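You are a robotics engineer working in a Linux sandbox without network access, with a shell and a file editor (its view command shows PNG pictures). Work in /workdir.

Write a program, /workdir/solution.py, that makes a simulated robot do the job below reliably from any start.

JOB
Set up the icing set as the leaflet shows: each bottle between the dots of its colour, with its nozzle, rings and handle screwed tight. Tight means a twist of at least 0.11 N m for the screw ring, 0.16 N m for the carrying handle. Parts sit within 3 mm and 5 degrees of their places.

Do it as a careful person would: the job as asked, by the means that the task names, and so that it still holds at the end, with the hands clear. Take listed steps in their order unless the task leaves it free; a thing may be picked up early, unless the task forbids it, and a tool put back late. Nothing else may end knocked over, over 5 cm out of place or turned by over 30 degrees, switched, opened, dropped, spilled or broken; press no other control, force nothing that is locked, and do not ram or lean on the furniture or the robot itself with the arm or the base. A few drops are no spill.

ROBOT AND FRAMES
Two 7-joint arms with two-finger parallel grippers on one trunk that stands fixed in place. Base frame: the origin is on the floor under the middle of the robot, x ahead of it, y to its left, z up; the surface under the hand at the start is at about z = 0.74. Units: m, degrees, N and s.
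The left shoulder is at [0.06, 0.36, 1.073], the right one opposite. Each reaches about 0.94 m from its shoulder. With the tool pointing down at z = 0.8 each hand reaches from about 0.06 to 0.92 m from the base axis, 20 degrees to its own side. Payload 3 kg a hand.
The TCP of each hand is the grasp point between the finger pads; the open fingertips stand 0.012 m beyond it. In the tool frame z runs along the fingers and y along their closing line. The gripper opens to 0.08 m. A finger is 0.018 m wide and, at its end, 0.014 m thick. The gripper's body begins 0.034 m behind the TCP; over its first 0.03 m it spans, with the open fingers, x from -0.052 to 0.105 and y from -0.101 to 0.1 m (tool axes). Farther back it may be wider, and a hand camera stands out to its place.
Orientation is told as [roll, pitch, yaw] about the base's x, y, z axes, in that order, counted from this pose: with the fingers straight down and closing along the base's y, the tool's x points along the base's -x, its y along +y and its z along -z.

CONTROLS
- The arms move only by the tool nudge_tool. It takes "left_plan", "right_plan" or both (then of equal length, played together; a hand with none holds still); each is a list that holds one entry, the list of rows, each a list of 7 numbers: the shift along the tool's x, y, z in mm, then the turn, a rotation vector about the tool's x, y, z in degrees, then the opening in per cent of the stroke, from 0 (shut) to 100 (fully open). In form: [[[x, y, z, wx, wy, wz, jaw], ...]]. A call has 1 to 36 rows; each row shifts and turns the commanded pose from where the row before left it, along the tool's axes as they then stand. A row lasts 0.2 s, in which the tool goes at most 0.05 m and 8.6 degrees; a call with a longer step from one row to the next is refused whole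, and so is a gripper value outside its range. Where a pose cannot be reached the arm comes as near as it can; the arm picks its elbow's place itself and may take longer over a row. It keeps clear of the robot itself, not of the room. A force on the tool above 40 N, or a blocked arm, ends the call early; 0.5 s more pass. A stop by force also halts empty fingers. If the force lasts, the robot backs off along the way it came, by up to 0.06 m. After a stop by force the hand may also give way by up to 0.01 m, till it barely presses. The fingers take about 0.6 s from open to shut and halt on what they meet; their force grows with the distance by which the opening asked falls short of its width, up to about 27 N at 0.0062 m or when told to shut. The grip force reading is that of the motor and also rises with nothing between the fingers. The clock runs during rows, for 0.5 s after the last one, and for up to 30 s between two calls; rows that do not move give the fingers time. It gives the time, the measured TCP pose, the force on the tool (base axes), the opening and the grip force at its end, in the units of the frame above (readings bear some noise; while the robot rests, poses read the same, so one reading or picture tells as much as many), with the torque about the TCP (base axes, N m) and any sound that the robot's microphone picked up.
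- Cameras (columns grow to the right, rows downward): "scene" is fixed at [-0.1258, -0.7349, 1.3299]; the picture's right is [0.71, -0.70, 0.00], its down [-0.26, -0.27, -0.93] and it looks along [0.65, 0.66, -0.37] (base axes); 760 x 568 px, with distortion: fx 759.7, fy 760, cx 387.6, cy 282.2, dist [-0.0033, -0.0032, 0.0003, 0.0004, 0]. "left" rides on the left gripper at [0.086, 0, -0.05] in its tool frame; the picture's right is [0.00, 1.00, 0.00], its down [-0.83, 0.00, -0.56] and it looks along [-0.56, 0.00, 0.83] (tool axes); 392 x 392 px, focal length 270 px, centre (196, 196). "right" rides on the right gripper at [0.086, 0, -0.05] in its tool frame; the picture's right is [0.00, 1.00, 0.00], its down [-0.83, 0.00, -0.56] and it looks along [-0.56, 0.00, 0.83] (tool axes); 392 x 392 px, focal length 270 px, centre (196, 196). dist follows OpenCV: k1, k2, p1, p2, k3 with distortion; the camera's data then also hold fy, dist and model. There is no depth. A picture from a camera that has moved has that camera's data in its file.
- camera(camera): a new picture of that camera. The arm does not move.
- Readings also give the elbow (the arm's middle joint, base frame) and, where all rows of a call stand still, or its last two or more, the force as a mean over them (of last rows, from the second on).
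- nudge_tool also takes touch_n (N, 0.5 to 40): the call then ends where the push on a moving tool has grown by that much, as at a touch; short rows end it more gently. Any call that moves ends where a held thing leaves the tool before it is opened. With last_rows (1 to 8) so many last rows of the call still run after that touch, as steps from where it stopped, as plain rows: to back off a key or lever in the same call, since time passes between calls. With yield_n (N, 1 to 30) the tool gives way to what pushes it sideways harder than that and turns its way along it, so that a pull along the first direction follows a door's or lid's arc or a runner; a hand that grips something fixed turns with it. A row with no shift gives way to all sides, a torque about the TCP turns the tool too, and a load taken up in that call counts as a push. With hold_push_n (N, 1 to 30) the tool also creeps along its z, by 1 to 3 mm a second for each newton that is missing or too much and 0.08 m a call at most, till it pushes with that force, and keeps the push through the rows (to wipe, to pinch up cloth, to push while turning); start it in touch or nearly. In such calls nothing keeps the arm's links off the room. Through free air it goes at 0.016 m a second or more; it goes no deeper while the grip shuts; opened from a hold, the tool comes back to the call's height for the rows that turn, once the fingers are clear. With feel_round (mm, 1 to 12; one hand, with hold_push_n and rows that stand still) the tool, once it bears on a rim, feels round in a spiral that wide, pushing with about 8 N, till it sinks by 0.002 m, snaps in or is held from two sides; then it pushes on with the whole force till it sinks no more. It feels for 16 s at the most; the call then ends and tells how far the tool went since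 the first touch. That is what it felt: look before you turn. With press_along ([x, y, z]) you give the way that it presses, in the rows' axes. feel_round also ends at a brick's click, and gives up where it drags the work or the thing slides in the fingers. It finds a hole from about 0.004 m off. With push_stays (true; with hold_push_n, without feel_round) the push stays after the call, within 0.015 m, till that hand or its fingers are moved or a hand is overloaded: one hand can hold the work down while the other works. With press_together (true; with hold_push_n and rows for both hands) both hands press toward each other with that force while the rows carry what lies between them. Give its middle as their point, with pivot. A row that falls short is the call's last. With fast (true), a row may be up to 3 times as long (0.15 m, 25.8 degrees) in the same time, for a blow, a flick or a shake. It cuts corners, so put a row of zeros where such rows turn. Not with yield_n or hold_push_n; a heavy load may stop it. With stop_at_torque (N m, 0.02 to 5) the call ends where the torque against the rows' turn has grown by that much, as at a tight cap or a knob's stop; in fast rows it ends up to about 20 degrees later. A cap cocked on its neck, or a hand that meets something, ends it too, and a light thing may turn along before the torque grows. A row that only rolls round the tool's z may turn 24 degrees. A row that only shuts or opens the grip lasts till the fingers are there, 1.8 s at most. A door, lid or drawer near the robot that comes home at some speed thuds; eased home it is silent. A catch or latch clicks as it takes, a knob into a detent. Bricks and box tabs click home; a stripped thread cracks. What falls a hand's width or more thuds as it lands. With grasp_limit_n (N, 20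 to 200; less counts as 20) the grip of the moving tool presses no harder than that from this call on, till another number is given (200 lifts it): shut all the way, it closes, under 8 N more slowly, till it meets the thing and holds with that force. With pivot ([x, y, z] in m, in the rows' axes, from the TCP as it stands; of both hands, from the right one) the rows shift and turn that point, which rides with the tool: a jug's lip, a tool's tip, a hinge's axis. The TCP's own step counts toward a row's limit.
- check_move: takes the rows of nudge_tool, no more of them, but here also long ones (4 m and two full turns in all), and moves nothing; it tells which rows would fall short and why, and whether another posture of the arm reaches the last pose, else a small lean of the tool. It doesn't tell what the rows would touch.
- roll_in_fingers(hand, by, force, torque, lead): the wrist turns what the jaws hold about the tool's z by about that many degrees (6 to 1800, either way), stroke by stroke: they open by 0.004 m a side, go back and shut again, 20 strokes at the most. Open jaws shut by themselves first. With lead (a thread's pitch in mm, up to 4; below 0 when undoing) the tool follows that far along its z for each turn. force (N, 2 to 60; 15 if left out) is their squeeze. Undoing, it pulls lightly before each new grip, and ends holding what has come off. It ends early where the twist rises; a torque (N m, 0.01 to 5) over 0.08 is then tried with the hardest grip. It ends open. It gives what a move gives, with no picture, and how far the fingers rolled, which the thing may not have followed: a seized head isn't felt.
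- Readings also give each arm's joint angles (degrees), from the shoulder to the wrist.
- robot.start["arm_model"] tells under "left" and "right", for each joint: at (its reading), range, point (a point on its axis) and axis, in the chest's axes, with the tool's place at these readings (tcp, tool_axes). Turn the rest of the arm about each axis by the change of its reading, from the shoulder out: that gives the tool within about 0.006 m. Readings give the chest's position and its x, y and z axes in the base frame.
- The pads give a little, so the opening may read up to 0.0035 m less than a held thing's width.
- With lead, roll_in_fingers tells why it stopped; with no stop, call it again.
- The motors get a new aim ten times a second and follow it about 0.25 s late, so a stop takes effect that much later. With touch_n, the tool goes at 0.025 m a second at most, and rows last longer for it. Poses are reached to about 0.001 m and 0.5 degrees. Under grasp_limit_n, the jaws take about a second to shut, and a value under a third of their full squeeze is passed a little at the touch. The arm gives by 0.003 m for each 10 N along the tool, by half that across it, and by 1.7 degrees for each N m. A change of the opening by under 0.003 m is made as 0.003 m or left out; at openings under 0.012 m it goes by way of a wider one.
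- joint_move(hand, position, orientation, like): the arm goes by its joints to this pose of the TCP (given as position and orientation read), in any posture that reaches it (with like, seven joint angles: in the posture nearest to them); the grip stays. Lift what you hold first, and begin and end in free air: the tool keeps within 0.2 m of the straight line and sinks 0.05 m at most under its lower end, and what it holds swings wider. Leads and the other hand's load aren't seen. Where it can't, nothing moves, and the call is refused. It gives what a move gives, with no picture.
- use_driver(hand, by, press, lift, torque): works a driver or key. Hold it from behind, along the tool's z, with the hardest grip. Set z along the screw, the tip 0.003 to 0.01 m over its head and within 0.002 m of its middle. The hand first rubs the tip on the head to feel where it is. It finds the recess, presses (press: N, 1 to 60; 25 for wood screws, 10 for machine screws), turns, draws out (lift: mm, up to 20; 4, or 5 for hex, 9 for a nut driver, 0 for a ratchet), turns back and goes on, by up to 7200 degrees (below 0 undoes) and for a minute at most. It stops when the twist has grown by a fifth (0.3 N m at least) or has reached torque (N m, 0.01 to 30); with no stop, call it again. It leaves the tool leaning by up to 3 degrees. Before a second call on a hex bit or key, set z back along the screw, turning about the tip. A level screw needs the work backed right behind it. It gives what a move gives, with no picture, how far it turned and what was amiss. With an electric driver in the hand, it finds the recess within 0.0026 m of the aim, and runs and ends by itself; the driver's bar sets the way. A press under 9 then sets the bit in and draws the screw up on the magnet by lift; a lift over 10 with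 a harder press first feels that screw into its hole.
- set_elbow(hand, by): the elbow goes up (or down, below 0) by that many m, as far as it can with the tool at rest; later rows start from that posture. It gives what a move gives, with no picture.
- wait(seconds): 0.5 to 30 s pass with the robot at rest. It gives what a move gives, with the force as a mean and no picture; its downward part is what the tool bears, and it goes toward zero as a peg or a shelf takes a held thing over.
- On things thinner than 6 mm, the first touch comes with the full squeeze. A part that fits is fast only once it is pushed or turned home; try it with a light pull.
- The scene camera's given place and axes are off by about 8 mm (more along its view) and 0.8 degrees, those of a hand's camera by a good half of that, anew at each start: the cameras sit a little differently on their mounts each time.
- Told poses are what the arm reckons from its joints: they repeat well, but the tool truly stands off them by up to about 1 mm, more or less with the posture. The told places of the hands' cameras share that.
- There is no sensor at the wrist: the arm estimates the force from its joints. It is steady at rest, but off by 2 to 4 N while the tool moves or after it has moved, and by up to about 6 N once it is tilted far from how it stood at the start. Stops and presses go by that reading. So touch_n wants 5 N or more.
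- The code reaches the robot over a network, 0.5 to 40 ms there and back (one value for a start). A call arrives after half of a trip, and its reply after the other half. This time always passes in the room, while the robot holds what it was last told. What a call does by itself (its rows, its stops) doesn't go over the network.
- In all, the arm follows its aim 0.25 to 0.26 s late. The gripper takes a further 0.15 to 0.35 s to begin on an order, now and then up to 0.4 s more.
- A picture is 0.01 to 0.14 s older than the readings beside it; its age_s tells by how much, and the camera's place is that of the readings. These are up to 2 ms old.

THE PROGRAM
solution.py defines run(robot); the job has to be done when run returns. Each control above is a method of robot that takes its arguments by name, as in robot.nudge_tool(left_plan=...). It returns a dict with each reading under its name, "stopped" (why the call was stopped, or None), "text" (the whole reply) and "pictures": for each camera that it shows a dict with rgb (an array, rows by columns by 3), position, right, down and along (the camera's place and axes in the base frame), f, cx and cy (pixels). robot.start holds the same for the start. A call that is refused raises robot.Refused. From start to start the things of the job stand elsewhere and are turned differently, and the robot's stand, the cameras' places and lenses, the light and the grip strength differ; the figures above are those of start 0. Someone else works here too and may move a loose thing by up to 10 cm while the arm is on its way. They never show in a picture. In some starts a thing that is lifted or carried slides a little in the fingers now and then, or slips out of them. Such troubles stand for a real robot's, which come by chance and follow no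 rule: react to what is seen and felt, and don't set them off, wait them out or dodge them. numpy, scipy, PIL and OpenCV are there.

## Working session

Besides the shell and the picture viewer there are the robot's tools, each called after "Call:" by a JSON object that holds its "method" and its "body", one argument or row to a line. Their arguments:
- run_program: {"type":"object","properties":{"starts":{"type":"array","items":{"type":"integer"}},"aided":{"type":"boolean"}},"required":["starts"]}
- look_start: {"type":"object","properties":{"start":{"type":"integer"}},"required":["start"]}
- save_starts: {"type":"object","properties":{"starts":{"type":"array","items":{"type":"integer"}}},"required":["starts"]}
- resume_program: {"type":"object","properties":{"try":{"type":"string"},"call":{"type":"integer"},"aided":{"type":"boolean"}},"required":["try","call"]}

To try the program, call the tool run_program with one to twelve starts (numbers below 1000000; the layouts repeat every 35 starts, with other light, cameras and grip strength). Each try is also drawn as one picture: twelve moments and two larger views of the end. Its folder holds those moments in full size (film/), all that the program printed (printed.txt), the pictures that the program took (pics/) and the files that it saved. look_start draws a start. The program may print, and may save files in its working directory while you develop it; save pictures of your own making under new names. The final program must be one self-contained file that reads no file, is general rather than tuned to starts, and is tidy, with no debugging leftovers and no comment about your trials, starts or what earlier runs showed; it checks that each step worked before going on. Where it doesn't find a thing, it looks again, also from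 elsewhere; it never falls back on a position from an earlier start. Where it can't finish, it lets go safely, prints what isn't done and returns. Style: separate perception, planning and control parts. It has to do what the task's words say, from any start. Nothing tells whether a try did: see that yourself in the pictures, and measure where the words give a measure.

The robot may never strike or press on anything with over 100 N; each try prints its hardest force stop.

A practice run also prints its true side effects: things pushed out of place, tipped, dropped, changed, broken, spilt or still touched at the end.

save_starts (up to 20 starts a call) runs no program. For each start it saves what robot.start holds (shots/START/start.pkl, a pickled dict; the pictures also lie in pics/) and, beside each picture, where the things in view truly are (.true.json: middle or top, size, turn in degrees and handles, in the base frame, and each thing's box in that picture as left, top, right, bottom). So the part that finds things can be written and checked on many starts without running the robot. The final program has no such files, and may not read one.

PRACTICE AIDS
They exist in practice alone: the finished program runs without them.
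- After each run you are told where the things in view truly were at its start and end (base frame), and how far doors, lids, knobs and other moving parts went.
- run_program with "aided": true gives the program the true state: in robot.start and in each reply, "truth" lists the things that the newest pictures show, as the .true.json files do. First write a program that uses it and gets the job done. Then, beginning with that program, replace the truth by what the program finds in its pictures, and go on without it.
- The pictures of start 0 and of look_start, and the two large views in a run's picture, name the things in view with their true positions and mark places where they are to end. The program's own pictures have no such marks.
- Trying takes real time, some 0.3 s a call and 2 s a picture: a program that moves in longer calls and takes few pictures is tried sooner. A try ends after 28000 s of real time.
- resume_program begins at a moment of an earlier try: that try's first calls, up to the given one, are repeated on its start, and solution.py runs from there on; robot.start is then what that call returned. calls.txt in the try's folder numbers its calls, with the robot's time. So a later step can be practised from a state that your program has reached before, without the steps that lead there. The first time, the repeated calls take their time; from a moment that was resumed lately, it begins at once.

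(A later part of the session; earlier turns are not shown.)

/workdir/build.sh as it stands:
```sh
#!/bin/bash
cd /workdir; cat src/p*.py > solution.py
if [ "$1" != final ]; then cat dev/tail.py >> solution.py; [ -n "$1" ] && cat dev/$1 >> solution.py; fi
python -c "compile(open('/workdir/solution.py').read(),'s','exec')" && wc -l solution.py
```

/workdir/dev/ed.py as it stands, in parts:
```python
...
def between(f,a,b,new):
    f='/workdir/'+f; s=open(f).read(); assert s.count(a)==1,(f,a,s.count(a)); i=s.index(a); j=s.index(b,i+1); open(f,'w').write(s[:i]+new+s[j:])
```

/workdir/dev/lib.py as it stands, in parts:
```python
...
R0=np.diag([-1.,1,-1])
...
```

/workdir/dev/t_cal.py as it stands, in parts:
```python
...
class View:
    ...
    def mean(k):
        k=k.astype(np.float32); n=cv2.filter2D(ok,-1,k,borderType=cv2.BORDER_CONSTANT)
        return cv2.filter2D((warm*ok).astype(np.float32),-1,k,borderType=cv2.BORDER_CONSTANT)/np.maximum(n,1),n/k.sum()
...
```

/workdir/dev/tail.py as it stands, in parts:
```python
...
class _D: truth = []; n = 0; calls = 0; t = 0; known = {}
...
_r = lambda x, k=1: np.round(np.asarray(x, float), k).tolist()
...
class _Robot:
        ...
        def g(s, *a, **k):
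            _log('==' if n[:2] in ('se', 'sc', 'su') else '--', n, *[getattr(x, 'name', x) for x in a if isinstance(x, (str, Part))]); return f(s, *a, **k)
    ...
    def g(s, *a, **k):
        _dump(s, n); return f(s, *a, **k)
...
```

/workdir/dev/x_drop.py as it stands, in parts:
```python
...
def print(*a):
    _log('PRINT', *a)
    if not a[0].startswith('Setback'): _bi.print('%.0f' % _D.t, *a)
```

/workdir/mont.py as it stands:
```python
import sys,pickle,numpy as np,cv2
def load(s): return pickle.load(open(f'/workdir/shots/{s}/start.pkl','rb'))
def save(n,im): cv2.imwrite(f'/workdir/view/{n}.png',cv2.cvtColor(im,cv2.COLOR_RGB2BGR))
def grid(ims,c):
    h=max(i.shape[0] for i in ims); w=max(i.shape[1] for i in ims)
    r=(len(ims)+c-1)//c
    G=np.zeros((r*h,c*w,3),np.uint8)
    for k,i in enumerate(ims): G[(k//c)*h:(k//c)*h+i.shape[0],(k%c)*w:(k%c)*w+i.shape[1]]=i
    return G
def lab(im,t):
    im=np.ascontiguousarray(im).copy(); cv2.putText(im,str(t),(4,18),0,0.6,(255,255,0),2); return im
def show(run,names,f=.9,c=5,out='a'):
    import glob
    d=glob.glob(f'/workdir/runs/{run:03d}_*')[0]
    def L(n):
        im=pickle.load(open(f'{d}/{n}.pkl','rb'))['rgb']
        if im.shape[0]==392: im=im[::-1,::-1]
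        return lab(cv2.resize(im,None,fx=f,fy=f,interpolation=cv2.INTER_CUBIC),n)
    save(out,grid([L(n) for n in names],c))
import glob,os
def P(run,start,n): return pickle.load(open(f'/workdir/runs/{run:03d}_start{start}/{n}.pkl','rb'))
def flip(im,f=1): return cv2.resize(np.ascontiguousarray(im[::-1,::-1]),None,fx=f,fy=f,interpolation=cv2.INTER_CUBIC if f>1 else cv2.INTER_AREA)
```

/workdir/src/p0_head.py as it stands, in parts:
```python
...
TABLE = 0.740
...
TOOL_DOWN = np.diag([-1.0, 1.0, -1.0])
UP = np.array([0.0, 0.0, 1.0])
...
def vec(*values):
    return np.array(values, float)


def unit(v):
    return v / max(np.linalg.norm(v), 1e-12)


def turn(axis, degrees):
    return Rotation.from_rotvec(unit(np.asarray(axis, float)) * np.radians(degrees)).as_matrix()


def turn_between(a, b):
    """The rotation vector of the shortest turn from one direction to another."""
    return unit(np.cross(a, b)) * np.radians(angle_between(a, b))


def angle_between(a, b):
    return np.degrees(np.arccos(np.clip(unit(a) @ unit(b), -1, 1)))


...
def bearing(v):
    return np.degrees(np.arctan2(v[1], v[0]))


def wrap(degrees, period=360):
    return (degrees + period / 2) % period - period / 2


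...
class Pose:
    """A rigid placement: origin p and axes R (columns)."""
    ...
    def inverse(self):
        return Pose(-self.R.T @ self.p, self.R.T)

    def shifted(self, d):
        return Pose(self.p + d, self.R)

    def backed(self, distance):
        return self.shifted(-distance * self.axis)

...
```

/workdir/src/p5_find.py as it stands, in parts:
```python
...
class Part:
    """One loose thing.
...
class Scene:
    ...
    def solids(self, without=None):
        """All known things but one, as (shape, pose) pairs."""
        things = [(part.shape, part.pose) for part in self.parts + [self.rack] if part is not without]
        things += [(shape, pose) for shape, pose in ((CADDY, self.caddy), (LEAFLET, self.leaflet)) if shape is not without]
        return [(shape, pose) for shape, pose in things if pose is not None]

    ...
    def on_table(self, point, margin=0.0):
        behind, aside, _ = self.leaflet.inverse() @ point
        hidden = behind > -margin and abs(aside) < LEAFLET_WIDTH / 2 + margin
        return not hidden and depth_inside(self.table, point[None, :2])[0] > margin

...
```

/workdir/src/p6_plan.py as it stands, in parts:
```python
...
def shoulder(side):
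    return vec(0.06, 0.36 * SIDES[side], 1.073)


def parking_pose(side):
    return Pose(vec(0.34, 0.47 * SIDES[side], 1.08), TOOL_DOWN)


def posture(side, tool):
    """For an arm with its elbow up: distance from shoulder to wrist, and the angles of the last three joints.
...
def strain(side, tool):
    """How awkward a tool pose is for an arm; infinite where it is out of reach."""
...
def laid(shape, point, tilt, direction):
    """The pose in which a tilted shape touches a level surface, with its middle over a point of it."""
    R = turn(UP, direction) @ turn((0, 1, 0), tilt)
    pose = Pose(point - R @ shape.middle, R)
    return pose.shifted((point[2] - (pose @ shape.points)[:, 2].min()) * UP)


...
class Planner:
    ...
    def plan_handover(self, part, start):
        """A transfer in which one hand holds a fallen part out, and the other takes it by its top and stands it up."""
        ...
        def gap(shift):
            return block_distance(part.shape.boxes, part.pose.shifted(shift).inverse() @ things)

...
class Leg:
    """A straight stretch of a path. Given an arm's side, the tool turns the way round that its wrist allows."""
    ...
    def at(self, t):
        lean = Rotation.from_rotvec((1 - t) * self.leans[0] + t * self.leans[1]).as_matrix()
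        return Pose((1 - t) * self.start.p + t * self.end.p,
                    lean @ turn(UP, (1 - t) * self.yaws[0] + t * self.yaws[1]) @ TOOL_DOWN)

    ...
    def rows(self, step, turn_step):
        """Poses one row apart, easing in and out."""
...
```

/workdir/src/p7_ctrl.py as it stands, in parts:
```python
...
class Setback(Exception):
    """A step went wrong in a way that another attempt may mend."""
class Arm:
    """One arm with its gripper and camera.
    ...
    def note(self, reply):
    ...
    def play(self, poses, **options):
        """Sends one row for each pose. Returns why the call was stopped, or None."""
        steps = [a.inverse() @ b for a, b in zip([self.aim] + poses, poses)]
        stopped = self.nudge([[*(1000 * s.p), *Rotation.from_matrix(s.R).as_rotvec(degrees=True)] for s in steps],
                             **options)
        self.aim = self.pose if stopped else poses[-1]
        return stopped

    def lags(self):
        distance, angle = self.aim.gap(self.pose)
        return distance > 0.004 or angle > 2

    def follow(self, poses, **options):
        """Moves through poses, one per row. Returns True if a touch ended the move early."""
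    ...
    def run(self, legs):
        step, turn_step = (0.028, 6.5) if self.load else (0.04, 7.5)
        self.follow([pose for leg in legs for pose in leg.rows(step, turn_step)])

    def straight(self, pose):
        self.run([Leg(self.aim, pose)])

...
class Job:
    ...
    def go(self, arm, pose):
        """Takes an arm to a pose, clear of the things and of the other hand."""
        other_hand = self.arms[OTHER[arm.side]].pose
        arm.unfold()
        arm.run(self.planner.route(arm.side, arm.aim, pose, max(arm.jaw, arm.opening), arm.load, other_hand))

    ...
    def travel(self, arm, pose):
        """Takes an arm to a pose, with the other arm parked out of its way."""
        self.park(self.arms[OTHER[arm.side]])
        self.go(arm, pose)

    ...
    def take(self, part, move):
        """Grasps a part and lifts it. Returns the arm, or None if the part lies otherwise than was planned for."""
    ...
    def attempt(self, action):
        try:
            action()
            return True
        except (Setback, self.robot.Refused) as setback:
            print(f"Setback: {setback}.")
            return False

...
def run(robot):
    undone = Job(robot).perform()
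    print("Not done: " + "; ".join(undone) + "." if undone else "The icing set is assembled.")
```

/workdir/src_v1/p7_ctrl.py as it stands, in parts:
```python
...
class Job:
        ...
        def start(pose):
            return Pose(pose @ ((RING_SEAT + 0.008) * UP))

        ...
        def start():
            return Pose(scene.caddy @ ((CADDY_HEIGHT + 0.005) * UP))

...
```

```bash
cd /workdir/dev && export OMP_NUM_THREADS=1 OPENBLAS_NUM_THREADS=1 && cat > t_path.py <<'E'
from lib import *
def T(p,o): return Pose(p,Rotation.from_euler('xyz',o,degrees=True).as_matrix()@R0)
for side,a,b in (('right',T([0.4446,0.1604,0.7837],[-1,0,95]),T([0.5144,-0.081,0.976],[109,47,-6])),('left',T([0.6292,-0.1152,0.7865],[0,32,-148]),T([0.5427,0.0393,0.9173],[-47,67,26]))):
    L=Leg(a,b,side); print(side,L.angle,L.yaws)
    for t in np.linspace(0,1,11): print('  ',np.round(posture(side,L.at(t)),2),round(strain(side,L.at(t)),2))
E
python3 t_path.py; cd ..; grep -h -B0 -A3 "hand_over" runs/01[6-9]_start*/log.txt | grep "nudge . 36\|nudge . [23][0-9] " | sed -e 's/ F \[[^]]*\]//' -e 's/, /,/g' | cut -c1-130 | head -70
```

```text
right 193.62262238094763 [np.float64(95.0), np.float64(-68.73167231435895)]
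   [  0.56  -1.33  34.24 -40.27] 0.02
   [  0.52   7.67  19.18 -33.81] 0.71
   [  0.47   7.16   4.52 -13.57] 0.88
   [   0.44  123.61   16.06 -124.91] 2.36
   [   0.46  130.22   16.77 -106.69] inf
   [  0.44 130.31  26.51 -93.9 ] inf
   [  0.42 131.71  39.08 -82.75] inf
   [  0.4  131.32  52.52 -69.91] inf
   [  0.38 129.67  66.21 -56.  ] inf
   [  0.37 127.38  79.75 -41.47] inf
   [  0.37 124.96  92.81 -26.48] 1.03
left 241.1192167561326 [np.float64(-148.0), np.float64(58.111217142470394)]
   [ 0.64 44.85 47.07 71.12] 0.05
   [ 0.61 37.78 35.62 55.47] 0.02
   [ 0.58 25.39 25.41 45.58] 0.62
   [ 0.55  1.87 18.26 46.22] 0.25
   [  0.54 -30.91  18.07  55.71] 1.12
   [  0.53 -54.38  24.18  57.2 ] 0.73
   [  0.52 -66.8   33.25  48.57] 0.22
   [  0.51 -73.73  43.6   35.03] 0.23
   [  0.5  -77.87  54.51  19.02] 0.32
   [  0.5  -80.45  65.6    1.56] 0.4
   [  0.5  -82.15  76.61 -16.85] 0.46
 973.4   #437 nudge r 36  [0.5301,-0.0914,0.8657] [43.0,62.0,-45.0] op 0.0218 j-60,76,70,139,10,11,50   
 406.0   #193 nudge r 20  [0.4408,-0.0985,0.932] [81.0,-48.0,40.0] op 0.0222 j-61,66,71,132,19,59,-79   
 411.0   #194 nudge l 22  [0.4699,-0.0121,1.0094] [30.0,-41.0,-152.0] op 0.0276 j7,5,24,128,61,56,-150   
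 326.1   #160 nudge l 25  [0.5205,-0.1036,0.8816] [-49.0,-49.0,-49.0] op 0.0226 j-26,70,68,117,11,20,-68   {'head pan,tilt': [8.1,
 694.9   #304 nudge r 21  [0.5216,-0.0982,0.8819] [82.0,-48.0,40.0] op 0.0223 j-35,54,48,111,37,75,-94   {'head pan,tilt': [8.1,47
 700.0   #305 nudge l 22  [0.5523,-0.0114,0.9596] [31.0,-41.0,-152.0] op 0.0277 j17,21,10,114,59,57,-153   {'head pan,tilt': [8.1,
 587.8   #272 nudge l 20  [0.4407,-0.1029,0.8804] [-32.0,-20.0,-58.0] op 0.0224 j7,29,39,121,36,32,-53   
 983.8   #401 nudge l 22  [0.4422,0.0999,0.9818] [106.0,46.0,174.0] op 0.0224 j-10,21,16,136,80,100,67   
 990.4   #403 nudge r 22  [0.4717,0.0105,1.0588] [-31.0,-42.0,152.0] op 0.0281 j43,0,-13,127,60,61,-146   
 529.3   #269 nudge l 20  [0.4498,-0.0883,0.8173] [1.0,-16.0,-141.0] op 0.0 j24,33,22,117,7,34,-103  STOP stopped in row 8 (left h
 401.6   #183 nudge r 24  [0.441,-0.0981,0.9816] [81.0,-48.0,40.0] op 0.0223 j-41,27,52,130,54,83,-100   
 406.6   #184 nudge l 22  [0.4721,-0.0113,1.0596] [31.0,-41.0,-152.0] op 0.027 j22,0,7,127,60,61,-146   
 511.0   #227 nudge l 22  [0.4424,0.0987,1.0421] [107.0,46.0,175.0] op 0.0224 j-18,13,24,138,83,102,74   
 517.1   #229 nudge r 22  [0.4732,0.0116,1.1189] [-30.0,-42.0,152.0] op 0.0277 j54,-4,-24,123,55,64,-138   
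1205.5   #450 nudge l 36  [0.5596,0.0217,0.9078] [-52.0,24.0,7.0] op 0.0224 j-46,67,72,125,-13,25,38   {'stops so far': '4,the har
1287.4   #477 nudge l 36  [0.5608,0.0198,0.907] [-53.0,19.0,4.0] op 0.0224 j-26,36,53,122,52,35,-10   {'stops so far': '5,the hard
 462.0   #213 nudge l 21  [0.4415,-0.1016,0.8813] [-32.0,-20.0,-58.0] op 0.0224 j10,28,36,121,39,33,-55   
 747.6   #329 nudge l 22  [0.5525,-0.0113,1.0077] [31.0,-42.0,-152.0] op 0.0277 j28,16,-2,113,60,63,-150   
 332.0   #160 nudge r 23  [0.5214,-0.1004,0.8822] [-90.0,67.0,-179.0] op 0.0225 j-9,32,16,130,91,80,41   
 646.9   #289 nudge r 36  [0.4424,-0.1012,1.0177] [81.0,-48.0,40.0] op 0.0226 j-18,15,28,129,63,95,-101   
 839.4   #367 nudge r 28  [0.4397,0.0997,0.8806] [-65.0,57.0,-150.0] op 0.0334 j-36,86,75,134,21,-0,92   
1117.9   #492 nudge r 36  [0.5127,-0.0722,0.9728] [102.0,42.0,-12.0] op 0.0326 j-60,99,62,135,-90,-24,106   
 426.8   #205 nudge l 22  [0.552,-0.0118,1.0088] [31.0,-42.0,-152.0] op 0.0273 j30,16,-5,113,61,64,-150   
 665.9   #309 nudge r 26  [0.5217,-0.0995,0.933] [82.0,-48.0,40.0] op 0.0223 j-30,43,42,113,47,82,-96   
 670.9   #310 nudge l 22  [0.5524,-0.0112,1.0091] [31.0,-42.0,-152.0] op 0.027 j25,16,0,114,59,62,-150   
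 281.2   #137 nudge l 20  [0.5202,0.0996,0.9815] [106.0,46.0,154.0] op 0.0226 j-12,40,21,106,63,108,81   
```

```bash
cd /workdir && cp -r src src_v6 && cat > dev/e6.py <<'E'
from ed import *
between('src/p6_plan.py','class Leg:','    def samples','''class Leg:
    """A straight stretch of a path.

    Given an arm's side, the tool turns the way round that its wrist allows, and on its way to another lean it bows
    toward the shoulder as far as it must to keep out of the forearm's line.
    """

    def __init__(self, start, end, side=None):
        self.start, self.end, self.bow = start, end, 0 * UP
        self.leans = [turn_between(-UP, pose.axis) for pose in (start, end)]
        self.yaws = [bearing(-(Rotation.from_rotvec(-lean).as_matrix() @ pose.R)[:, 0])
                     for lean, pose in zip(self.leans, (start, end))]
        outward = [bearing(pose.backed(0.2).p - shoulder(side)) - posture(side, pose)[3] if side else 0
                   for pose in (start, end)]
        expected = outward[1] - outward[0]
        self.yaws[1] = self.yaws[0] + expected + wrap(self.yaws[1] - self.yaws[0] - expected)
        if side and angle_between(start.axis, end.axis) > 40:
            across = unit(np.cross(UP, self.at(0.5).backed(0.2).p - shoulder(side)))
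            self.bow = min((np.radians(angle) * across for angle in (0, 12, 24, 36)), key=partial(self.toil, side))
        self.length = np.linalg.norm(end.p - start.p)
        self.angle = max(self.at(t).gap(self.at(t + 0.1))[1] for t in (0, 0.45, 0.9)) * 10

    def toil(self, side, bow):
        strains = [min(strain(side, self.at(t, bow)), 4) for t in np.linspace(0.1, 0.9, 9)]
        return np.mean(strains) + 0.3 * np.linalg.norm(bow)

    def at(self, t, bow=None):
        lean = (1 - t) * self.leans[0] + t * self.leans[1] + np.sin(np.pi * t) * (self.bow if bow is None else bow)
        return Pose((1 - t) * self.start.p + t * self.end.p,
                    Rotation.from_rotvec(lean).as_matrix() @ turn(UP, (1 - t) * self.yaws[0] + t * self.yaws[1]) @ TOOL_DOWN)

''')
between('src/p7_ctrl.py','    def follow(self','    def run(self','''    def follow(self, poses, **options):
        """Moves through poses, one per row. Returns True if a touch ended the move early."""
        for first in range(0, len(poses), 36):
            stopped = self.play(poses[first:first + 36], **options)
            if self.lags():
                stopped = self.play([self.aim] * 2)
            if self.lags() and self.aim.gap(self.pose)[0] < 0.012 and self.aim.gap(self.pose)[1] < 6:
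                goal, self.aim = self.aim, self.pose
                stopped = self.play([goal] * 2, **options)
            if stopped and "as much as was asked" in stopped:
                return True
            if stopped or self.lags():
                self.aim = self.pose
                raise Setback(stopped or f"the {self.side} arm fell short")
            self.aim = Leg(self.aim, self.pose).at(0.3)
        return False

''')
between('src/p7_ctrl.py','    def run(self','    def straight','''    def run(self, legs):
        """Follows some legs, with pauses to raise the elbow, which swings out as the tool turns."""
        step, turn_step = (0.028, 6.5) if self.load else (0.04, 7.5)
        poses = [pose for leg in legs for pose in leg.rows(step, turn_step)]
        turned = np.cumsum([0] + [a.gap(b)[1] for a, b in zip(poses, poses[1:])])
        stretches = np.ceil(turned[-1] / 70)
        for index, stretch in itertools.groupby(zip(turned, poses), lambda row: int(row[0] * stretches / (turned[-1] + 1))):
            if index:
                self.raise_elbow()
            self.follow([pose for _, pose in stretch])

''')
between('src/p7_ctrl.py','    def unfold(self','    def feel_round','''    def raise_elbow(self):
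        sideways = unit(np.cross(UP, self.pose.backed(0.2).p - shoulder(self.side)))
        if abs((self.elbow - shoulder(self.side)) @ sideways) > 0.09:
            self.note(self.robot.set_elbow(hand=self.side, by=0.15))

    def unfold(self):
        """Brings an arm back into its usual posture: the elbow up, and the wrist not flipped over."""
        self.raise_elbow()
        if abs(wrap(self.wrist - posture(self.side, self.pose)[3])) > 80:
            self.straight(self.aim.shifted(max(1.0 - self.aim.p[2], 0) * UP))
            self.note(self.robot.joint_move(hand=self.side, position=parking_pose(self.side).p.tolist(),
                                            orientation=[0, 0, 0], like=[0, -45, 0, 155, 0, 70, 0]))
            self.aim = self.pose

''')
E
cd dev && python3 e6.py && export OMP_NUM_THREADS=1 OPENBLAS_NUM_THREADS=1 && python3 t_path.py; cat t_mc.py
```

```text
right 228.35036496366058 [np.float64(95.0), np.float64(-68.73167231435895)]
   [  0.56  -1.33  34.24 -40.27] 0.02
   [  0.55   9.82  36.2  -35.69] 0.02
   [  0.54  19.3   38.8  -29.72] 0.03
   [  0.52  28.02  40.3  -23.23] 0.04
   [  0.5   37.85  39.89 -17.99] 0.05
   [  0.48  51.08  38.05 -16.22] 0.05
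   [  0.45  69.59  37.   -19.8 ] 0.19
   [  0.43  91.04  40.49 -26.76] 0.51
   [  0.4  108.8   51.42 -31.48] 0.78
   [  0.38 119.78  69.82 -31.27] 0.95
   [  0.37 124.96  92.81 -26.48] 1.03
left 235.33346232839477 [np.float64(-148.0), np.float64(58.111217142470394)]
   [ 0.64 44.85 47.07 71.12] 0.05
   [ 0.62 32.66 40.05 60.41] 0.03
   [ 0.6  16.98 35.33 53.39] 0.02
   [ 0.58 -1.21 33.55 48.92] 0.03
   [  0.57 -19.39  34.84  44.67] 0.01
   [  0.56 -35.49  38.47  38.84] 0.01
   [  0.54 -49.06  43.71  31.03] 0.03
   [  0.53 -60.33  50.27  21.41] 0.05
   [  0.52 -69.49  58.02  10.17] 0.21
   [  0.51 -76.72  66.87  -2.6 ] 0.35
   [  0.5  -82.15  76.61 -16.85] 0.46
from t_plan import *
import multiprocessing as mp
LAY=[int(x) for x in os.listdir('/workdir/shots') if x.isdigit()]
def make(seed,kind):
    rng=np.random.default_rng(seed)
    while True:
        n=rng.choice(LAY); S=scene_of(n)
        if not(any(p.pose is None for p in S.parts) or S.caddy is None or S.leaflet is None or S.rack.pose is None): break
    steps=[(S.bottles[c],lambda c=c:S.pocket(c)) for c in COLOURS]+[(S.nozzles[c],lambda c=c:S.on_neck(c,NECK_TOP-SPIGOT)) for c in COLOURS]+[(r,lambda c=c:S.on_neck(c,RING_SEAT)) for r,c in zip(S.rings,COLOURS)]+[(S.handle,lambda:S.on_stud(0))]
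    k={'bottle':0,'nozzle':3,'ring':6,'handle':9}[kind]+(rng.integers(3) if kind!='handle' else 0)
    for p,g in steps[:k]: p.pose=g(); p.seated=True
    part,goal=steps[k][0],steps[k][1](); p0=part.pose.p
    while True:
        c=p0+unit((goal.p-p0)*vec(1,1,0))*rng.uniform(0,.1)+rng.normal(0,.05,3); c[2]=TABLE
        tilt={'bottle':90,'nozzle':106,'handle':87.5,'ring':rng.choice([0,180,180,90])}[kind]
        pose=laid(part.shape,c+S.floor_under(c)*UP,tilt,rng.uniform(0,360))
        if not S.on_table(c,.01): continue
        things=np.vstack([q@sh.skin for sh,q in S.solids(part)]); things=things[things[:,2]>c[2]+S.floor_under(c)+.002]
        if block_distance(part.shape.boxes,pose.inverse()@things)>0 and not S.clashes(part,pose): break
    part.pose=pose; return n,S,part,goal
def one(a):
    seed,kind=a; n,S,part,goal=make(seed,kind); Pl=Planner(S); out=[]; t0=time.time(); st=kind in('ring','handle'); p0=part.middle.round(3).tolist(); ok=False
    def relay(p,m):
        g=m.onward.goal if m.onward else m.goal
        if p.kind.name=='ring' and abs(g.axis[2])<.95: g=laid(p.shape,vec(*g.p[:2],TABLE),0 if g.axis[2]>0 else 180,0)
        p.pose=g
    for _ in range(10):
        direct=Pl.plan(part,[(0,goal)],st) if part.pose.axis[2]>.5 else None; move=direct
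        if direct is None or direct.cost>3.3:
            detour=Pl.plan_relay(part); move=detour if detour and (direct is None or detour.cost+1.5<direct.cost) else direct
            move=move or Pl.plan_drag(part)
            if move is None or move.cost>3.3:
                o=Pl.plan_clearing(part,move.cost if move else np.inf)
                if o: relay(o,Pl.plan_relay(o)); out.append('clear:'+o.kind.name); continue
        if move is None: out.append('NOWAY'); break
        if move is direct: out.append('take%.0f'%move.cost); ok=True; break
        elif move.grasp: relay(part,move); out.append(('ho' if move.onward else 'up' if is_upright(move.goal) else 'lay')+'%.0f'%move.cost)
        else:
            m=move; part.pose=m.goal; out.append('drag%.0f'%(100*np.linalg.norm(m.place.p-m.take.p)))
            c=vec(*part.middle[:2],TABLE); part.pose=part.pose.shifted(UP*(TABLE+S.floor_under(c)-(part.pose@part.shape.points)[:,2].min()))
    return ok,seed,int(n),p0,out,time.time()-t0
if __name__=='__main__':
    kind=sys.argv[1]; N=eval(sys.argv[2])
    with mp.Pool(2) as p: R=p.map(one,[(s,kind) for s in N],1)
    for r in R:
        if not r[0] or len(r[4])>3: print(*r[:4],*r[4],'%.0fs'%r[5])
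    print(kind,sum(r[0] for r in R),'of',len(R),'drag in',sum(any('drag' in x for x in r[4]) for r in R),'clear in',sum(any('clear' in x for x in r[4]) for r in R),'mean %.0fs'%np.mean([r[5] for r in R]))
```

```bash
cd /workdir && cat > dev/x_air.py <<'E'


# ---- practice build: hand-over motions in free air ----
_D.peak = 0; _D.wr = 0; _D.ne = 0
_note0 = Arm.note
def _note(s, reply):
    r = _note0(s, reply)
    sw = unit(np.cross(UP, s.pose.backed(0.2).p - shoulder(s.side)))
    _D.peak = max(_D.peak, abs((s.elbow - shoulder(s.side)) @ sw)); _D.wr = max(_D.wr, abs(wrap(s.wrist - posture(s.side, s.pose)[3]))); _D.ly = max(getattr(_D, 'ly', 0), s.elbow[1])
    return r
Arm.note = _note
def _perform(s):
    s.attempt(s.prepare); sc = s.scene; rng = np.random.default_rng(int(sc.caddy.p[0] * 100) + 7)
    _bi.print('survey peak %.2f wr %.0f' % (_D.peak, _D.wr)); n = 0
    while n < 9:
        kind = rng.choice(['nozzle', 'nozzle', 'ring']); part = Part(kind, 'gold' if kind == 'nozzle' else 'white')
        c = vec(rng.uniform(.42, .8), rng.uniform(-.3, .4), TABLE)
        if not sc.on_table(c, .02) or min(np.linalg.norm((q @ sh.skin - c)[:, :2], axis=1).min() for sh, q in sc.solids()) < .03: continue
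        part.pose = laid(part.shape, c, 106 if kind == 'nozzle' else 180, rng.uniform(0, 360))
        m = s.planner.plan_handover(part, part.pose)
        if not m: continue
        n += 1; g, t = s.arms[m.side], s.arms[m.onward.side]; out = []
        def ph(name, f):
            _D.peak = _D.wr = _D.ly = 0; ok = s.attempt(f); out.append('%s %.2f/%.0f/%.2f%s' % (name, _D.peak, _D.wr, _D.ly, '' if ok else ' FAIL'))
        def a():
            g.jaw = .04; s.travel(g, m.take.backed(.1)); g.straight(m.take.shifted(.03 * UP))
        def b():
            g.load = part, m.take.inverse() @ part.pose; s.travel(g, m.place)
        def c_():
            t.jaw = .04; s.go(t, m.onward.take.backed(.1))
        def d():
            g.load = None; g.straight(g.aim.backed(.1)); t.straight(m.onward.take); t.load = part, m.onward.take.inverse() @ m.goal; s.travel(t, m.onward.place.shifted(.04 * UP)); t.load = None
        for name, f in (('take', a), ('hold', b), ('meet', c_), ('down', d)): ph(name, f)
        g.load = t.load = None
        _bi.print('%.0f' % _D.t, kind, m.side, *out)
    s.attempt(s.finish); return []
Job.perform = _perform
E
./build.sh x_air.py
```

```text
2371 solution.py
```

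Call:
{"method": "run_program", "body": {
  "starts": [1,2,3],
  "aided": true
}}

```text
start 1: the program ran to its end; ended at 443 s after 168 calls; force stops 0; side effects: none; picture: runs/020_start1/film.png
truly, at the start (base frame, m): marble caddy middle [0.567, 0.215, 0.764], turned 95.0 degrees; chocolate icing bottle middle [0.51, 0.466, 0.789], turned -53.0 degrees; silver star nozzle middle [0.676, -0.076, 0.767], turned -91.0 degrees; pink icing bottle middle [0.672, 0.405, 0.789], turned -69.0 degrees; gold round nozzle middle [0.678, 0.034, 0.767], turned -91.0 degrees; green icing bottle middle [0.501, 0.382, 0.789], turned -125.0 degrees; blue leaf nozzle middle [0.677, -0.021, 0.767], turned -91.0 degrees; screw ring middle [0.569, 0.071, 0.747], turned -71.0 degrees; screw ring middle [0.475, -0.018, 0.747], turned -88.0 degrees; screw ring middle [0.596, -0.037, 0.747], turned -70.0 degrees; carrying handle middle [0.675, -0.134, 0.824], turned -91.0 degrees; nozzle rack middle [0.676, -0.051, 0.753], turned -91.0 degrees; icing set leaflet middle [0.843, 0.301, 0.873], turned -83.0 degrees
truly, at the end (base frame, m): marble caddy middle [0.567, 0.215, 0.764], turned 95.0 degrees; chocolate icing bottle middle [0.51, 0.466, 0.789], turned -53.0 degrees; gold round nozzle middle [0.678, 0.034, 0.767], turned -91.0 degrees; green icing bottle middle [0.501, 0.382, 0.789], turned -125.0 degrees; blue leaf nozzle middle [0.677, -0.021, 0.767], turned -91.0 degrees; screw ring middle [0.569, 0.071, 0.747], turned -71.0 degrees; screw ring middle [0.475, -0.018, 0.747], turned -88.0 degrees; screw ring middle [0.596, -0.037, 0.747], turned -70.0 degrees; carrying handle middle [0.675, -0.134, 0.824], turned -91.0 degrees
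survey peak 0.06 wr 10
97 nozzle right take 0.05/11/0.00 hold 0.08/4/0.00 meet 0.02/3/0.30 down 0.06/7/0.27
141 nozzle right take 0.08/26/0.37 hold 0.16/28/0.00 meet 0.06/8/0.42 down 0.10/21/0.22
180 ring left take 0.06/14/0.17 hold 0.04/3/0.27 meet 0.07/2/0.00 down 0.09/7/0.36
219 nozzle left take 0.07/15/0.22 hold 0.20/51/0.39 meet 0.01/2/0.00 down 0.20/43/0.44
252 nozzle right take 0.05/11/0.00 hold 0.04/2/0.00 meet 0.05/7/0.34 down 0.03/6/0.27
294 nozzle right take 0.16/25/0.46 hold 0.09/6/0.00 meet 0.04/6/0.39 down 0.08/16/0.24
346 ring right take 0.22/34/0.52 hold 0.12/15/0.00 meet 0.07/10/0.41 down 0.10/9/0.30
392 nozzle right take 0.18/27/0.48 hold 0.21/43/0.00 meet 0.01/2/0.37 down 0.10/14/0.25
438 nozzle right take 0.21/31/0.50 hold 0.16/30/0.00 meet 0.05/8/0.40 down 0.10/18/0.23
443 The icing set is assembled.
sim 443 real 569 calls 168 views 11

start 2: the program ran to its end; ended at 424 s after 163 calls; force stops 0; side effects: none; picture: runs/020_start2/film.png
truly, at the start (base frame, m): marble caddy middle [0.598, 0.048, 0.764], turned -91.0 degrees; chocolate icing bottle middle [0.63, 0.328, 0.789], turned -57.0 degrees; silver star nozzle middle [0.664, -0.203, 0.767], turned -88.0 degrees; pink icing bottle middle [0.655, 0.24, 0.789], turned -74.0 degrees; gold round nozzle middle [0.66, -0.093, 0.767], turned -88.0 degrees; green icing bottle middle [0.487, 0.198, 0.789], turned -158.0 degrees; blue leaf nozzle middle [0.662, -0.148, 0.767], turned -88.0 degrees; screw ring middle [0.462, -0.115, 0.747], turned -156.0 degrees; screw ring middle [0.524, -0.09, 0.747], turned -62.0 degrees; screw ring middle [0.566, -0.261, 0.747], turned -85.0 degrees; carrying handle middle [0.665, -0.261, 0.824], turned -88.0 degrees; icing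 set leaflet middle [0.832, 0.143, 0.873], turned -85.0 degrees; nozzle rack middle [0.663, -0.178, 0.753], turned -88.0 degrees
truly, at the end (base frame, m): marble caddy middle [0.598, 0.048, 0.764], turned -91.0 degrees; chocolate icing bottle middle [0.63, 0.328, 0.789], turned -57.0 degrees; silver star nozzle middle [0.664, -0.203, 0.767], turned -88.0 degrees; pink icing bottle middle [0.655, 0.24, 0.789], turned -74.0 degrees; gold round nozzle middle [0.66, -0.093, 0.767], turned -88.0 degrees; green icing bottle middle [0.487, 0.198, 0.789], turned -158.0 degrees; blue leaf nozzle middle [0.662, -0.148, 0.767], turned -88.0 degrees; screw ring middle [0.462, -0.115, 0.747], turned -156.0 degrees; screw ring middle [0.524, -0.09, 0.747], turned -62.0 degrees; screw ring middle [0.566, -0.261, 0.747], turned -85.0 degrees; carrying handle middle [0.665, -0.261, 0.824], turned -88.0 degrees
survey peak 0.06 wr 11
84 ring right take 0.05/13/0.00 hold 0.06/10/0.00 meet 0.03/1/0.36 down 0.08/12/0.28
132 ring left take 0.04/19/0.36 hold 0.04/3/0.29 meet 0.04/4/0.00 down 0.10/17/0.40
184 nozzle left take 0.08/12/0.42 hold 0.07/14/0.39 meet 0.01/1/0.00 down 0.06/9/0.43
217 nozzle right take 0.05/33/0.00 hold 0.02/2/0.00 meet 0.03/4/0.35 down 0.03/5/0.27
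258 ring left take 0.02/3/0.19 hold 0.09/6/0.33 meet 0.03/3/0.00 down 0.08/13/0.37
298 nozzle left take 0.13/19/0.45 hold 0.12/24/0.33 meet 0.06/9/0.00 down 0.09/15/0.36
345 ring right take 0.06/40/0.00 hold 0.20/11/0.00 meet 0.08/6/0.36 down 0.18/26/0.33
390 ring right take 0.10/20/0.40 hold 0.02/4/0.00 meet 0.04/5/0.40 down 0.07/21/0.22
420 nozzle left take 0.06/11/0.13 hold 0.04/1/0.21 meet 0.01/1/0.00 down 0.11/16/0.42
424 The icing set is assembled.
sim 424 real 539 calls 163 views 11

start 3: the program ran to its end; ended at 455 s after 182 calls; force stops 0; side effects: none; picture: runs/020_start3/film.png
truly, at the start (base frame, m): marble caddy middle [0.62, 0.167, 0.764], turned 2.0 degrees; chocolate icing bottle middle [0.698, 0.423, 0.789], turned -66.0 degrees; silver star nozzle middle [0.694, -0.17, 0.767], turned -94.0 degrees; pink icing bottle middle [0.696, 0.347, 0.789], turned -100.0 degrees; gold round nozzle middle [0.701, -0.061, 0.767], turned -94.0 degrees; green icing bottle middle [0.451, 0.266, 0.789], turned -124.0 degrees; blue leaf nozzle middle [0.698, -0.115, 0.767], turned -94.0 degrees; screw ring middle [0.576, 0.018, 0.747], turned -66.0 degrees; screw ring middle [0.585, -0.067, 0.747], turned -121.0 degrees; screw ring middle [0.552, -0.159, 0.747], turned -118.0 degrees; carrying handle middle [0.711, -0.232, 0.762], turned -85.0 degrees; nozzle rack middle [0.696, -0.145, 0.753], turned -94.0 degrees; icing set leaflet middle [0.844, 0.256, 0.873], turned -91.0 degrees
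truly, at the end (base frame, m): marble caddy middle [0.62, 0.167, 0.764], turned 2.0 degrees; chocolate icing bottle middle [0.698, 0.423, 0.789], turned -66.0 degrees; silver star nozzle middle [0.694, -0.17, 0.767], turned -94.0 degrees; pink icing bottle middle [0.696, 0.347, 0.789], turned -100.0 degrees; gold round nozzle middle [0.701, -0.061, 0.767], turned -94.0 degrees; green icing bottle middle [0.451, 0.266, 0.789], turned -124.0 degrees; blue leaf nozzle middle [0.698, -0.115, 0.767], turned -94.0 degrees; screw ring middle [0.576, 0.018, 0.747], turned -66.0 degrees; screw ring middle [0.585, -0.067, 0.747], turned -121.0 degrees; screw ring middle [0.552, -0.159, 0.747], turned -118.0 degrees; carrying handle middle [0.711, -0.232, 0.762], turned -85.0 degrees
survey peak 0.06 wr 9
94 ring right take 0.05/10/0.00 hold 0.09/8/0.00 meet 0.02/1/0.37 down 0.15/22/0.27
130 nozzle left take 0.02/4/0.14 hold 0.01/2/0.23 meet 0.05/8/0.00 down 0.06/9/0.39
181 nozzle left take 0.06/9/0.38 hold 0.08/15/0.41 meet 0.07/9/0.00 down 0.11/27/0.44
234 nozzle left take 0.17/28/0.33 hold 0.11/22/0.37 meet 0.07/10/0.00 down 0.10/26/0.41
288 nozzle left take 0.17/25/0.31 hold 0.12/25/0.41 meet 0.05/7/0.00 down 0.08/21/0.45
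324 ring right take 0.10/23/0.00 hold 0.05/12/0.00 meet 0.08/2/0.36 down 0.09/11/0.33
369 ring right take 0.11/17/0.41 hold 0.02/4/0.00 meet 0.03/5/0.38 down 0.07/17/0.25
410 nozzle left take 0.14/6/0.34 hold 0.04/3/0.37 meet 0.01/1/0.00 down 0.03/7/0.40
451 nozzle left take 0.15/22/0.18 hold 0.20/35/0.41 meet 0.06/8/0.00 down 0.19/32/0.45
455 The icing set is assembled.
sim 455 real 562 calls 182 views 11
```

```bash
cd /workdir && cat > dev/x_unf.py <<'E'


def _perform(s):
    a = s.arms['right']; a.jaw = 0
    def st(w): _bi.print(w, _r(a.pose.p, 3), _r(a.pose.axis, 2), _r(a.elbow, 2), 'wrist off %.0f' % wrap(a.wrist - posture(a.side, a.pose)[3]))
    st('start')
    up = Pose(vec(*a.aim.p[:2], 1.02), Rotation.from_rotvec(turn_between(a.aim.axis, -UP)).as_matrix() @ a.aim.R)
    s.attempt(lambda: a.straight(up)); st('down')
    s.attempt(a.raise_elbow); st('elbow')
    s.attempt(a.unfold); st('unfold')
    s.attempt(lambda: a.straight(parking_pose('right'))); st('park')
    return []
Job.perform = _perform
E
./build.sh x_unf.py; sed -n '490,495p' runs/019_start31/calls.txt
```

```text
2347 solution.py
490 1108.3 s nudge_tool
491 1109.4 s nudge_tool
492 1117.9 s nudge_tool
493 1118.8 s nudge_tool
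494 1119.8 s nudge_tool
495 1120.5 s nudge_tool
```

Call:
{"method": "resume_program", "body": {
  "try": "019_start31",
  "call": 494,
  "aided": true
}}

```text
start 31: the program ran to its end; ended at 1130 s after 4 calls; force stops 0; side effects: icing ring green is still touched; picture: runs/021_start31/film.png
truly, at the start (base frame, m): marble caddy middle [0.684, 0.114, 0.764], turned -171.0 degrees; chocolate icing bottle middle [0.806, 0.399, 0.789], turned 94.0 degrees; silver star nozzle middle [0.781, -0.203, 0.767], turned -92.0 degrees; pink icing bottle middle [0.747, 0.32, 0.789], turned -106.0 degrees; gold round nozzle middle [0.784, -0.093, 0.767], turned -92.0 degrees; green icing bottle middle [0.604, 0.292, 0.789], turned -98.0 degrees; blue leaf nozzle middle [0.782, -0.148, 0.767], turned -92.0 degrees; screw ring middle [0.613, -0.037, 0.747], turned -101.0 degrees; screw ring middle [0.68, -0.114, 0.747], turned 51.0 degrees; screw ring middle [0.585, -0.16, 0.747], turned -69.0 degrees; carrying handle middle [0.779, -0.261, 0.824], turned -92.0 degrees; nozzle rack middle [0.781, -0.178, 0.753], turned -92.0 degrees; icing set leaflet middle [0.963, 0.169, 0.873], turned -93.0 degrees
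truly, at the end (base frame, m): marble caddy middle [0.684, 0.114, 0.764], turned -171.0 degrees; chocolate icing bottle middle [0.736, 0.094, 0.799], turned 159.0 degrees; silver star nozzle middle [0.735, 0.094, 0.861], turned -124.0 degrees; pink icing bottle middle [0.675, 0.169, 0.799], turned 99.0 degrees; gold round nozzle middle [0.675, 0.168, 0.861], turned -45.0 degrees; green icing bottle middle [0.64, 0.08, 0.799], turned -51.0 degrees; blue leaf nozzle middle [0.64, 0.079, 0.861], turned -58.0 degrees; screw ring middle [0.675, 0.169, 0.852], turned 86.0 degrees; screw ring middle [0.64, 0.08, 0.852], turned 86.0 degrees; screw ring middle [0.339, -0.47, 1.074], turned 104.0 degrees; carrying handle middle [0.48, 0.019, 0.81], turned -48.0 degrees
start [0.514, -0.081, 0.976] [0.34, 0.91, 0.22] [0.29, -0.58, 1.0] wrist off 145
down [0.514, -0.082, 1.02] [0.0, 0.0, -1.0] [0.13, -0.31, 1.39] wrist off -1
elbow [0.514, -0.082, 1.02] [0.0, 0.0, -1.0] [0.13, -0.31, 1.39] wrist off -1
unfold [0.514, -0.082, 1.02] [0.0, 0.0, -1.0] [0.13, -0.31, 1.39] wrist off -1
park [0.339, -0.47, 1.08] [-0.0, 0.0, -1.0] [-0.12, -0.6, 1.21] wrist off 44
1130 The icing set is assembled.
sim 1130 real 18 calls 4 views 0
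```

```bash
cd /workdir && ./L 19 34 590 720 200 | grep -v "refit\|DUMP\|== \|caddy" | sed -e 's/ F \[[^]]*\]//' | head -60
```

```text
 593.7 #289 nudge l 9 [0.5388,0.0653,0.8651] [0.0,16.0,-130.0] op 0.0797 
 598.7 #291 nudge l 22 [0.5264,0.0667,0.8632] [-0.0,-1.0,20.0] op 0.0797 
 598.7 find ring [74,75] 19.7s | 0.70 at [0.5446,0.0732,0.7575] tilt 91.4 err [-1.4,-0.8,1.5] tilt 90 | 0.70 at [0.5446,0.0732,0.7575] tilt 91.4 err [-1.4,-0.8,1.5] tilt 90
 598.7 plan ring 16.0s (left,cost 4.12,[0.007,130.0,0.047,0.002],[0.544,0.072,0.759],[0.5,71.82,40.04,37.8],[0.48,-0.0,0.758],[0.52,-14.26,41.15,153.02])
 598.7 plan ring 2.2s (right,cost 0.99,[0.007,-90.0,0.047,0.002],[0.545,0.073,0.76],[0.58,16.48,37.57,-13.97],[0.481,-0.0,0.762],[0.48,0.0,22.61,-139.45])
 598.7 plan ring 17.3s (right,cost 4.04,[0.007,-110.0,0.047,0.002],[0.481,-0.0,0.758],[0.54,16.41,47.81,-155.17],[0.479,0.001,0.758],[0.51,-56.81,43.21,-38.65])
 598.7 plan ring 0.5s (right,cost 0.82,[0.007,-90.0,0.047,0.002],[0.545,0.073,0.76],[0.58,16.48,37.57,-13.97],[0.48,-0.001,0.762],[0.48,0.0,22.5,-49.46])
 598.7 plan ring 3.3s (right,cost 2.94,[0.007,-50.0,0.047,0.002],[0.48,0.001,0.758],[0.59,-26.96,70.19,-24.42],[0.481,-0.0,0.757],[0.52,14.26,41.12,-153.07])
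 598.7 -- relay ring
 598.7 -- take ring
 630.4 #293 nudge l 16 [0.3402,0.4703,1.0805] [-0.0,-0.0,0.0] op 0.0797 
 634.4 #294 nudge r 17 [0.5576,0.0621,0.8572] [10.0,2.0,41.0] op 0.0496 
 635.7 #296 nudge r 3 [0.5493,0.0686,0.7985] [10.0,2.0,41.0] op 0.0465 
 639.1 #297 nudge r 14 {touch_n: 12} [0.5444,0.0734,0.7588] [10.0,1.0,41.0] op 0.0465 
 640.2 #298 nudge r 1 [0.5444,0.073,0.7587] [10.0,1.0,41.0] op 0.0325 
 641.3 #299 nudge r 3 [0.5449,0.073,0.7885] [10.0,1.0,41.0] op 0.0325 
 643.9 #300 nudge r 10 [0.4794,-0.0014,0.8007] [0.0,-0.0,90.0] op 0.0325 
 643.9 held ring 77 sup 0.75 base moved [0.9,-0.7,-0.1] turn [0.0,-0.1,-0.4] at [0.48,-0.0018,0.8002] tilt 89.8 err [1.0,-2.8,2.2] tilt 89
 644.8 #302 nudge r 1 [0.4798,-0.0005,0.795] [0.0,0.0,90.0] op 0.0325 
 648.3 #303 nudge r 15 {touch_n: 6} [0.4797,-0.0004,0.7595] [0.0,0.0,90.0] op 0.0325 STOP stopped in row 15 (right hand): TOUCH 
 649.4 #304 nudge r 1 [0.4797,-0.0004,0.7595] [0.0,0.0,90.0] op 0.0465 
 650.7 #305 nudge r 4 [0.4791,-0.0002,0.8592] [0.0,0.0,90.0] op 0.0465 
 654.1 #306 nudge r 14 [0.4187,-0.0002,0.9658] [0.0,6.0,1.0] op 0.0797 
 657.3 #308 nudge r 13 [0.4751,-0.0602,0.9662] [0.0,6.0,86.0] op 0.0797 
 657.3 find ring [78,79] 11.1s | 0.73 at [0.4835,0.0014,0.7568] tilt 89.7 err [0.5,-0.6,0.8] tilt 90 | 0.73 at [0.4835,0.0014,0.7568] tilt 89.7 err [0.5,-0.6,0.8] tilt 90
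 657.3 -- inspect ring
 665.7 #310 nudge r 5 [0.4906,-0.0177,0.8628] [0.0,-1.0,111.0] op 0.0797 
 669.1 #312 nudge r 14 [0.4637,-0.0058,0.8625] [-0.0,-1.0,20.0] op 0.0797 
 669.1 find ring [80,81] 7.4s | 0.67 at [0.4832,0.0012,0.7571] tilt 90.8 err [0.2,-0.8,1.1] tilt 90 | 0.67 at [0.4832,0.0012,0.7571] tilt 90.8 err [0.2,-0.8,1.1] tilt 90
 669.1 plan ring 12.3s (right,cost 4.15,[0.007,-50.0,0.047,0.002],[0.483,0.003,0.759],[0.59,-27.6,71.23,-24.91],[0.481,-0.0,0.757],[0.52,14.26,41.12,-153.07])
 669.1 plan ring 0.4s (right,cost 0.57,[0.007,-90.0,0.047,0.002],[0.483,0.001,0.759],[0.48,-1.52,23.36,-48.9],[0.481,-0.0,0.762],[0.48,0.0,22.61,-139.45])
 669.1 plan ring 12.4s (right,cost 4.04,[0.007,-110.0,0.047,0.002],[0.481,-0.0,0.758],[0.54,16.41,47.81,-155.17],[0.479,0.001,0.758],[0.51,-56.81,43.21,-38.65])
 669.1 plan ring 0.3s (right,cost 0.40,[0.007,-90.0,0.047,0.002],[0.483,0.001,0.759],[0.48,-1.52,23.36,-48.9],[0.48,-0.001,0.762],[0.48,0.0,22.5,-49.46])
 669.1 plan ring 3.6s (right,cost 2.94,[0.007,-50.0,0.047,0.002],[0.48,0.001,0.758],[0.59,-26.96,70.19,-24.42],[0.481,-0.0,0.757],[0.52,14.26,41.12,-153.07])
 669.1 -- relay ring
 669.1 -- take ring
 699.2 #314 nudge r 11 [0.4839,0.0028,0.8595] [-0.0,1.0,91.0] op 0.0496 
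 700.6 #316 nudge r 3 [0.4835,0.0021,0.7982] [-0.0,1.0,90.0] op 0.0465 
 703.9 #317 nudge r 14 {touch_n: 12} [0.483,0.0015,0.7581] [-0.0,1.0,90.0] op 0.0465 
 705.5 #318 nudge r 1 [0.483,0.0014,0.7581] [-0.0,1.0,90.0] op 0.0332 
 706.6 #319 nudge r 3 [0.4832,0.0016,0.7885] [-0.0,1.0,90.0] op 0.0332 
 707.6 #320 nudge r 2 [0.48,-0.0013,0.8019] [0.0,0.0,90.0] op 0.0332 
 707.6 held ring 83 sup 0.79 base moved [2.0,-0.5,-1.5] turn [0.0,-0.5,0.2] at [0.4805,-0.0034,0.8024] tilt 89.5 err [0.5,-2.4,2.4] tilt 89
 708.5 #322 nudge r 1 [0.4798,0.0016,0.7954] [-0.0,1.0,90.0] op 0.0332 
 711.9 #323 nudge r 15 {touch_n: 6} [0.479,0.0016,0.758] [-0.0,1.0,90.0] op 0.0332 STOP stopped in row 15 (right hand): TOUCH 
 713.0 #324 nudge r 1 [0.479,0.0016,0.758] [-0.0,1.0,90.0] op 0.0471 
 714.4 #325 nudge r 4 [0.4792,0.0015,0.8584] [0.0,0.0,90.0] op 0.0471 
 717.7 #326 nudge r 14 [0.4204,-0.0014,0.9668] [0.0,6.0,0.0] op 0.08 
```

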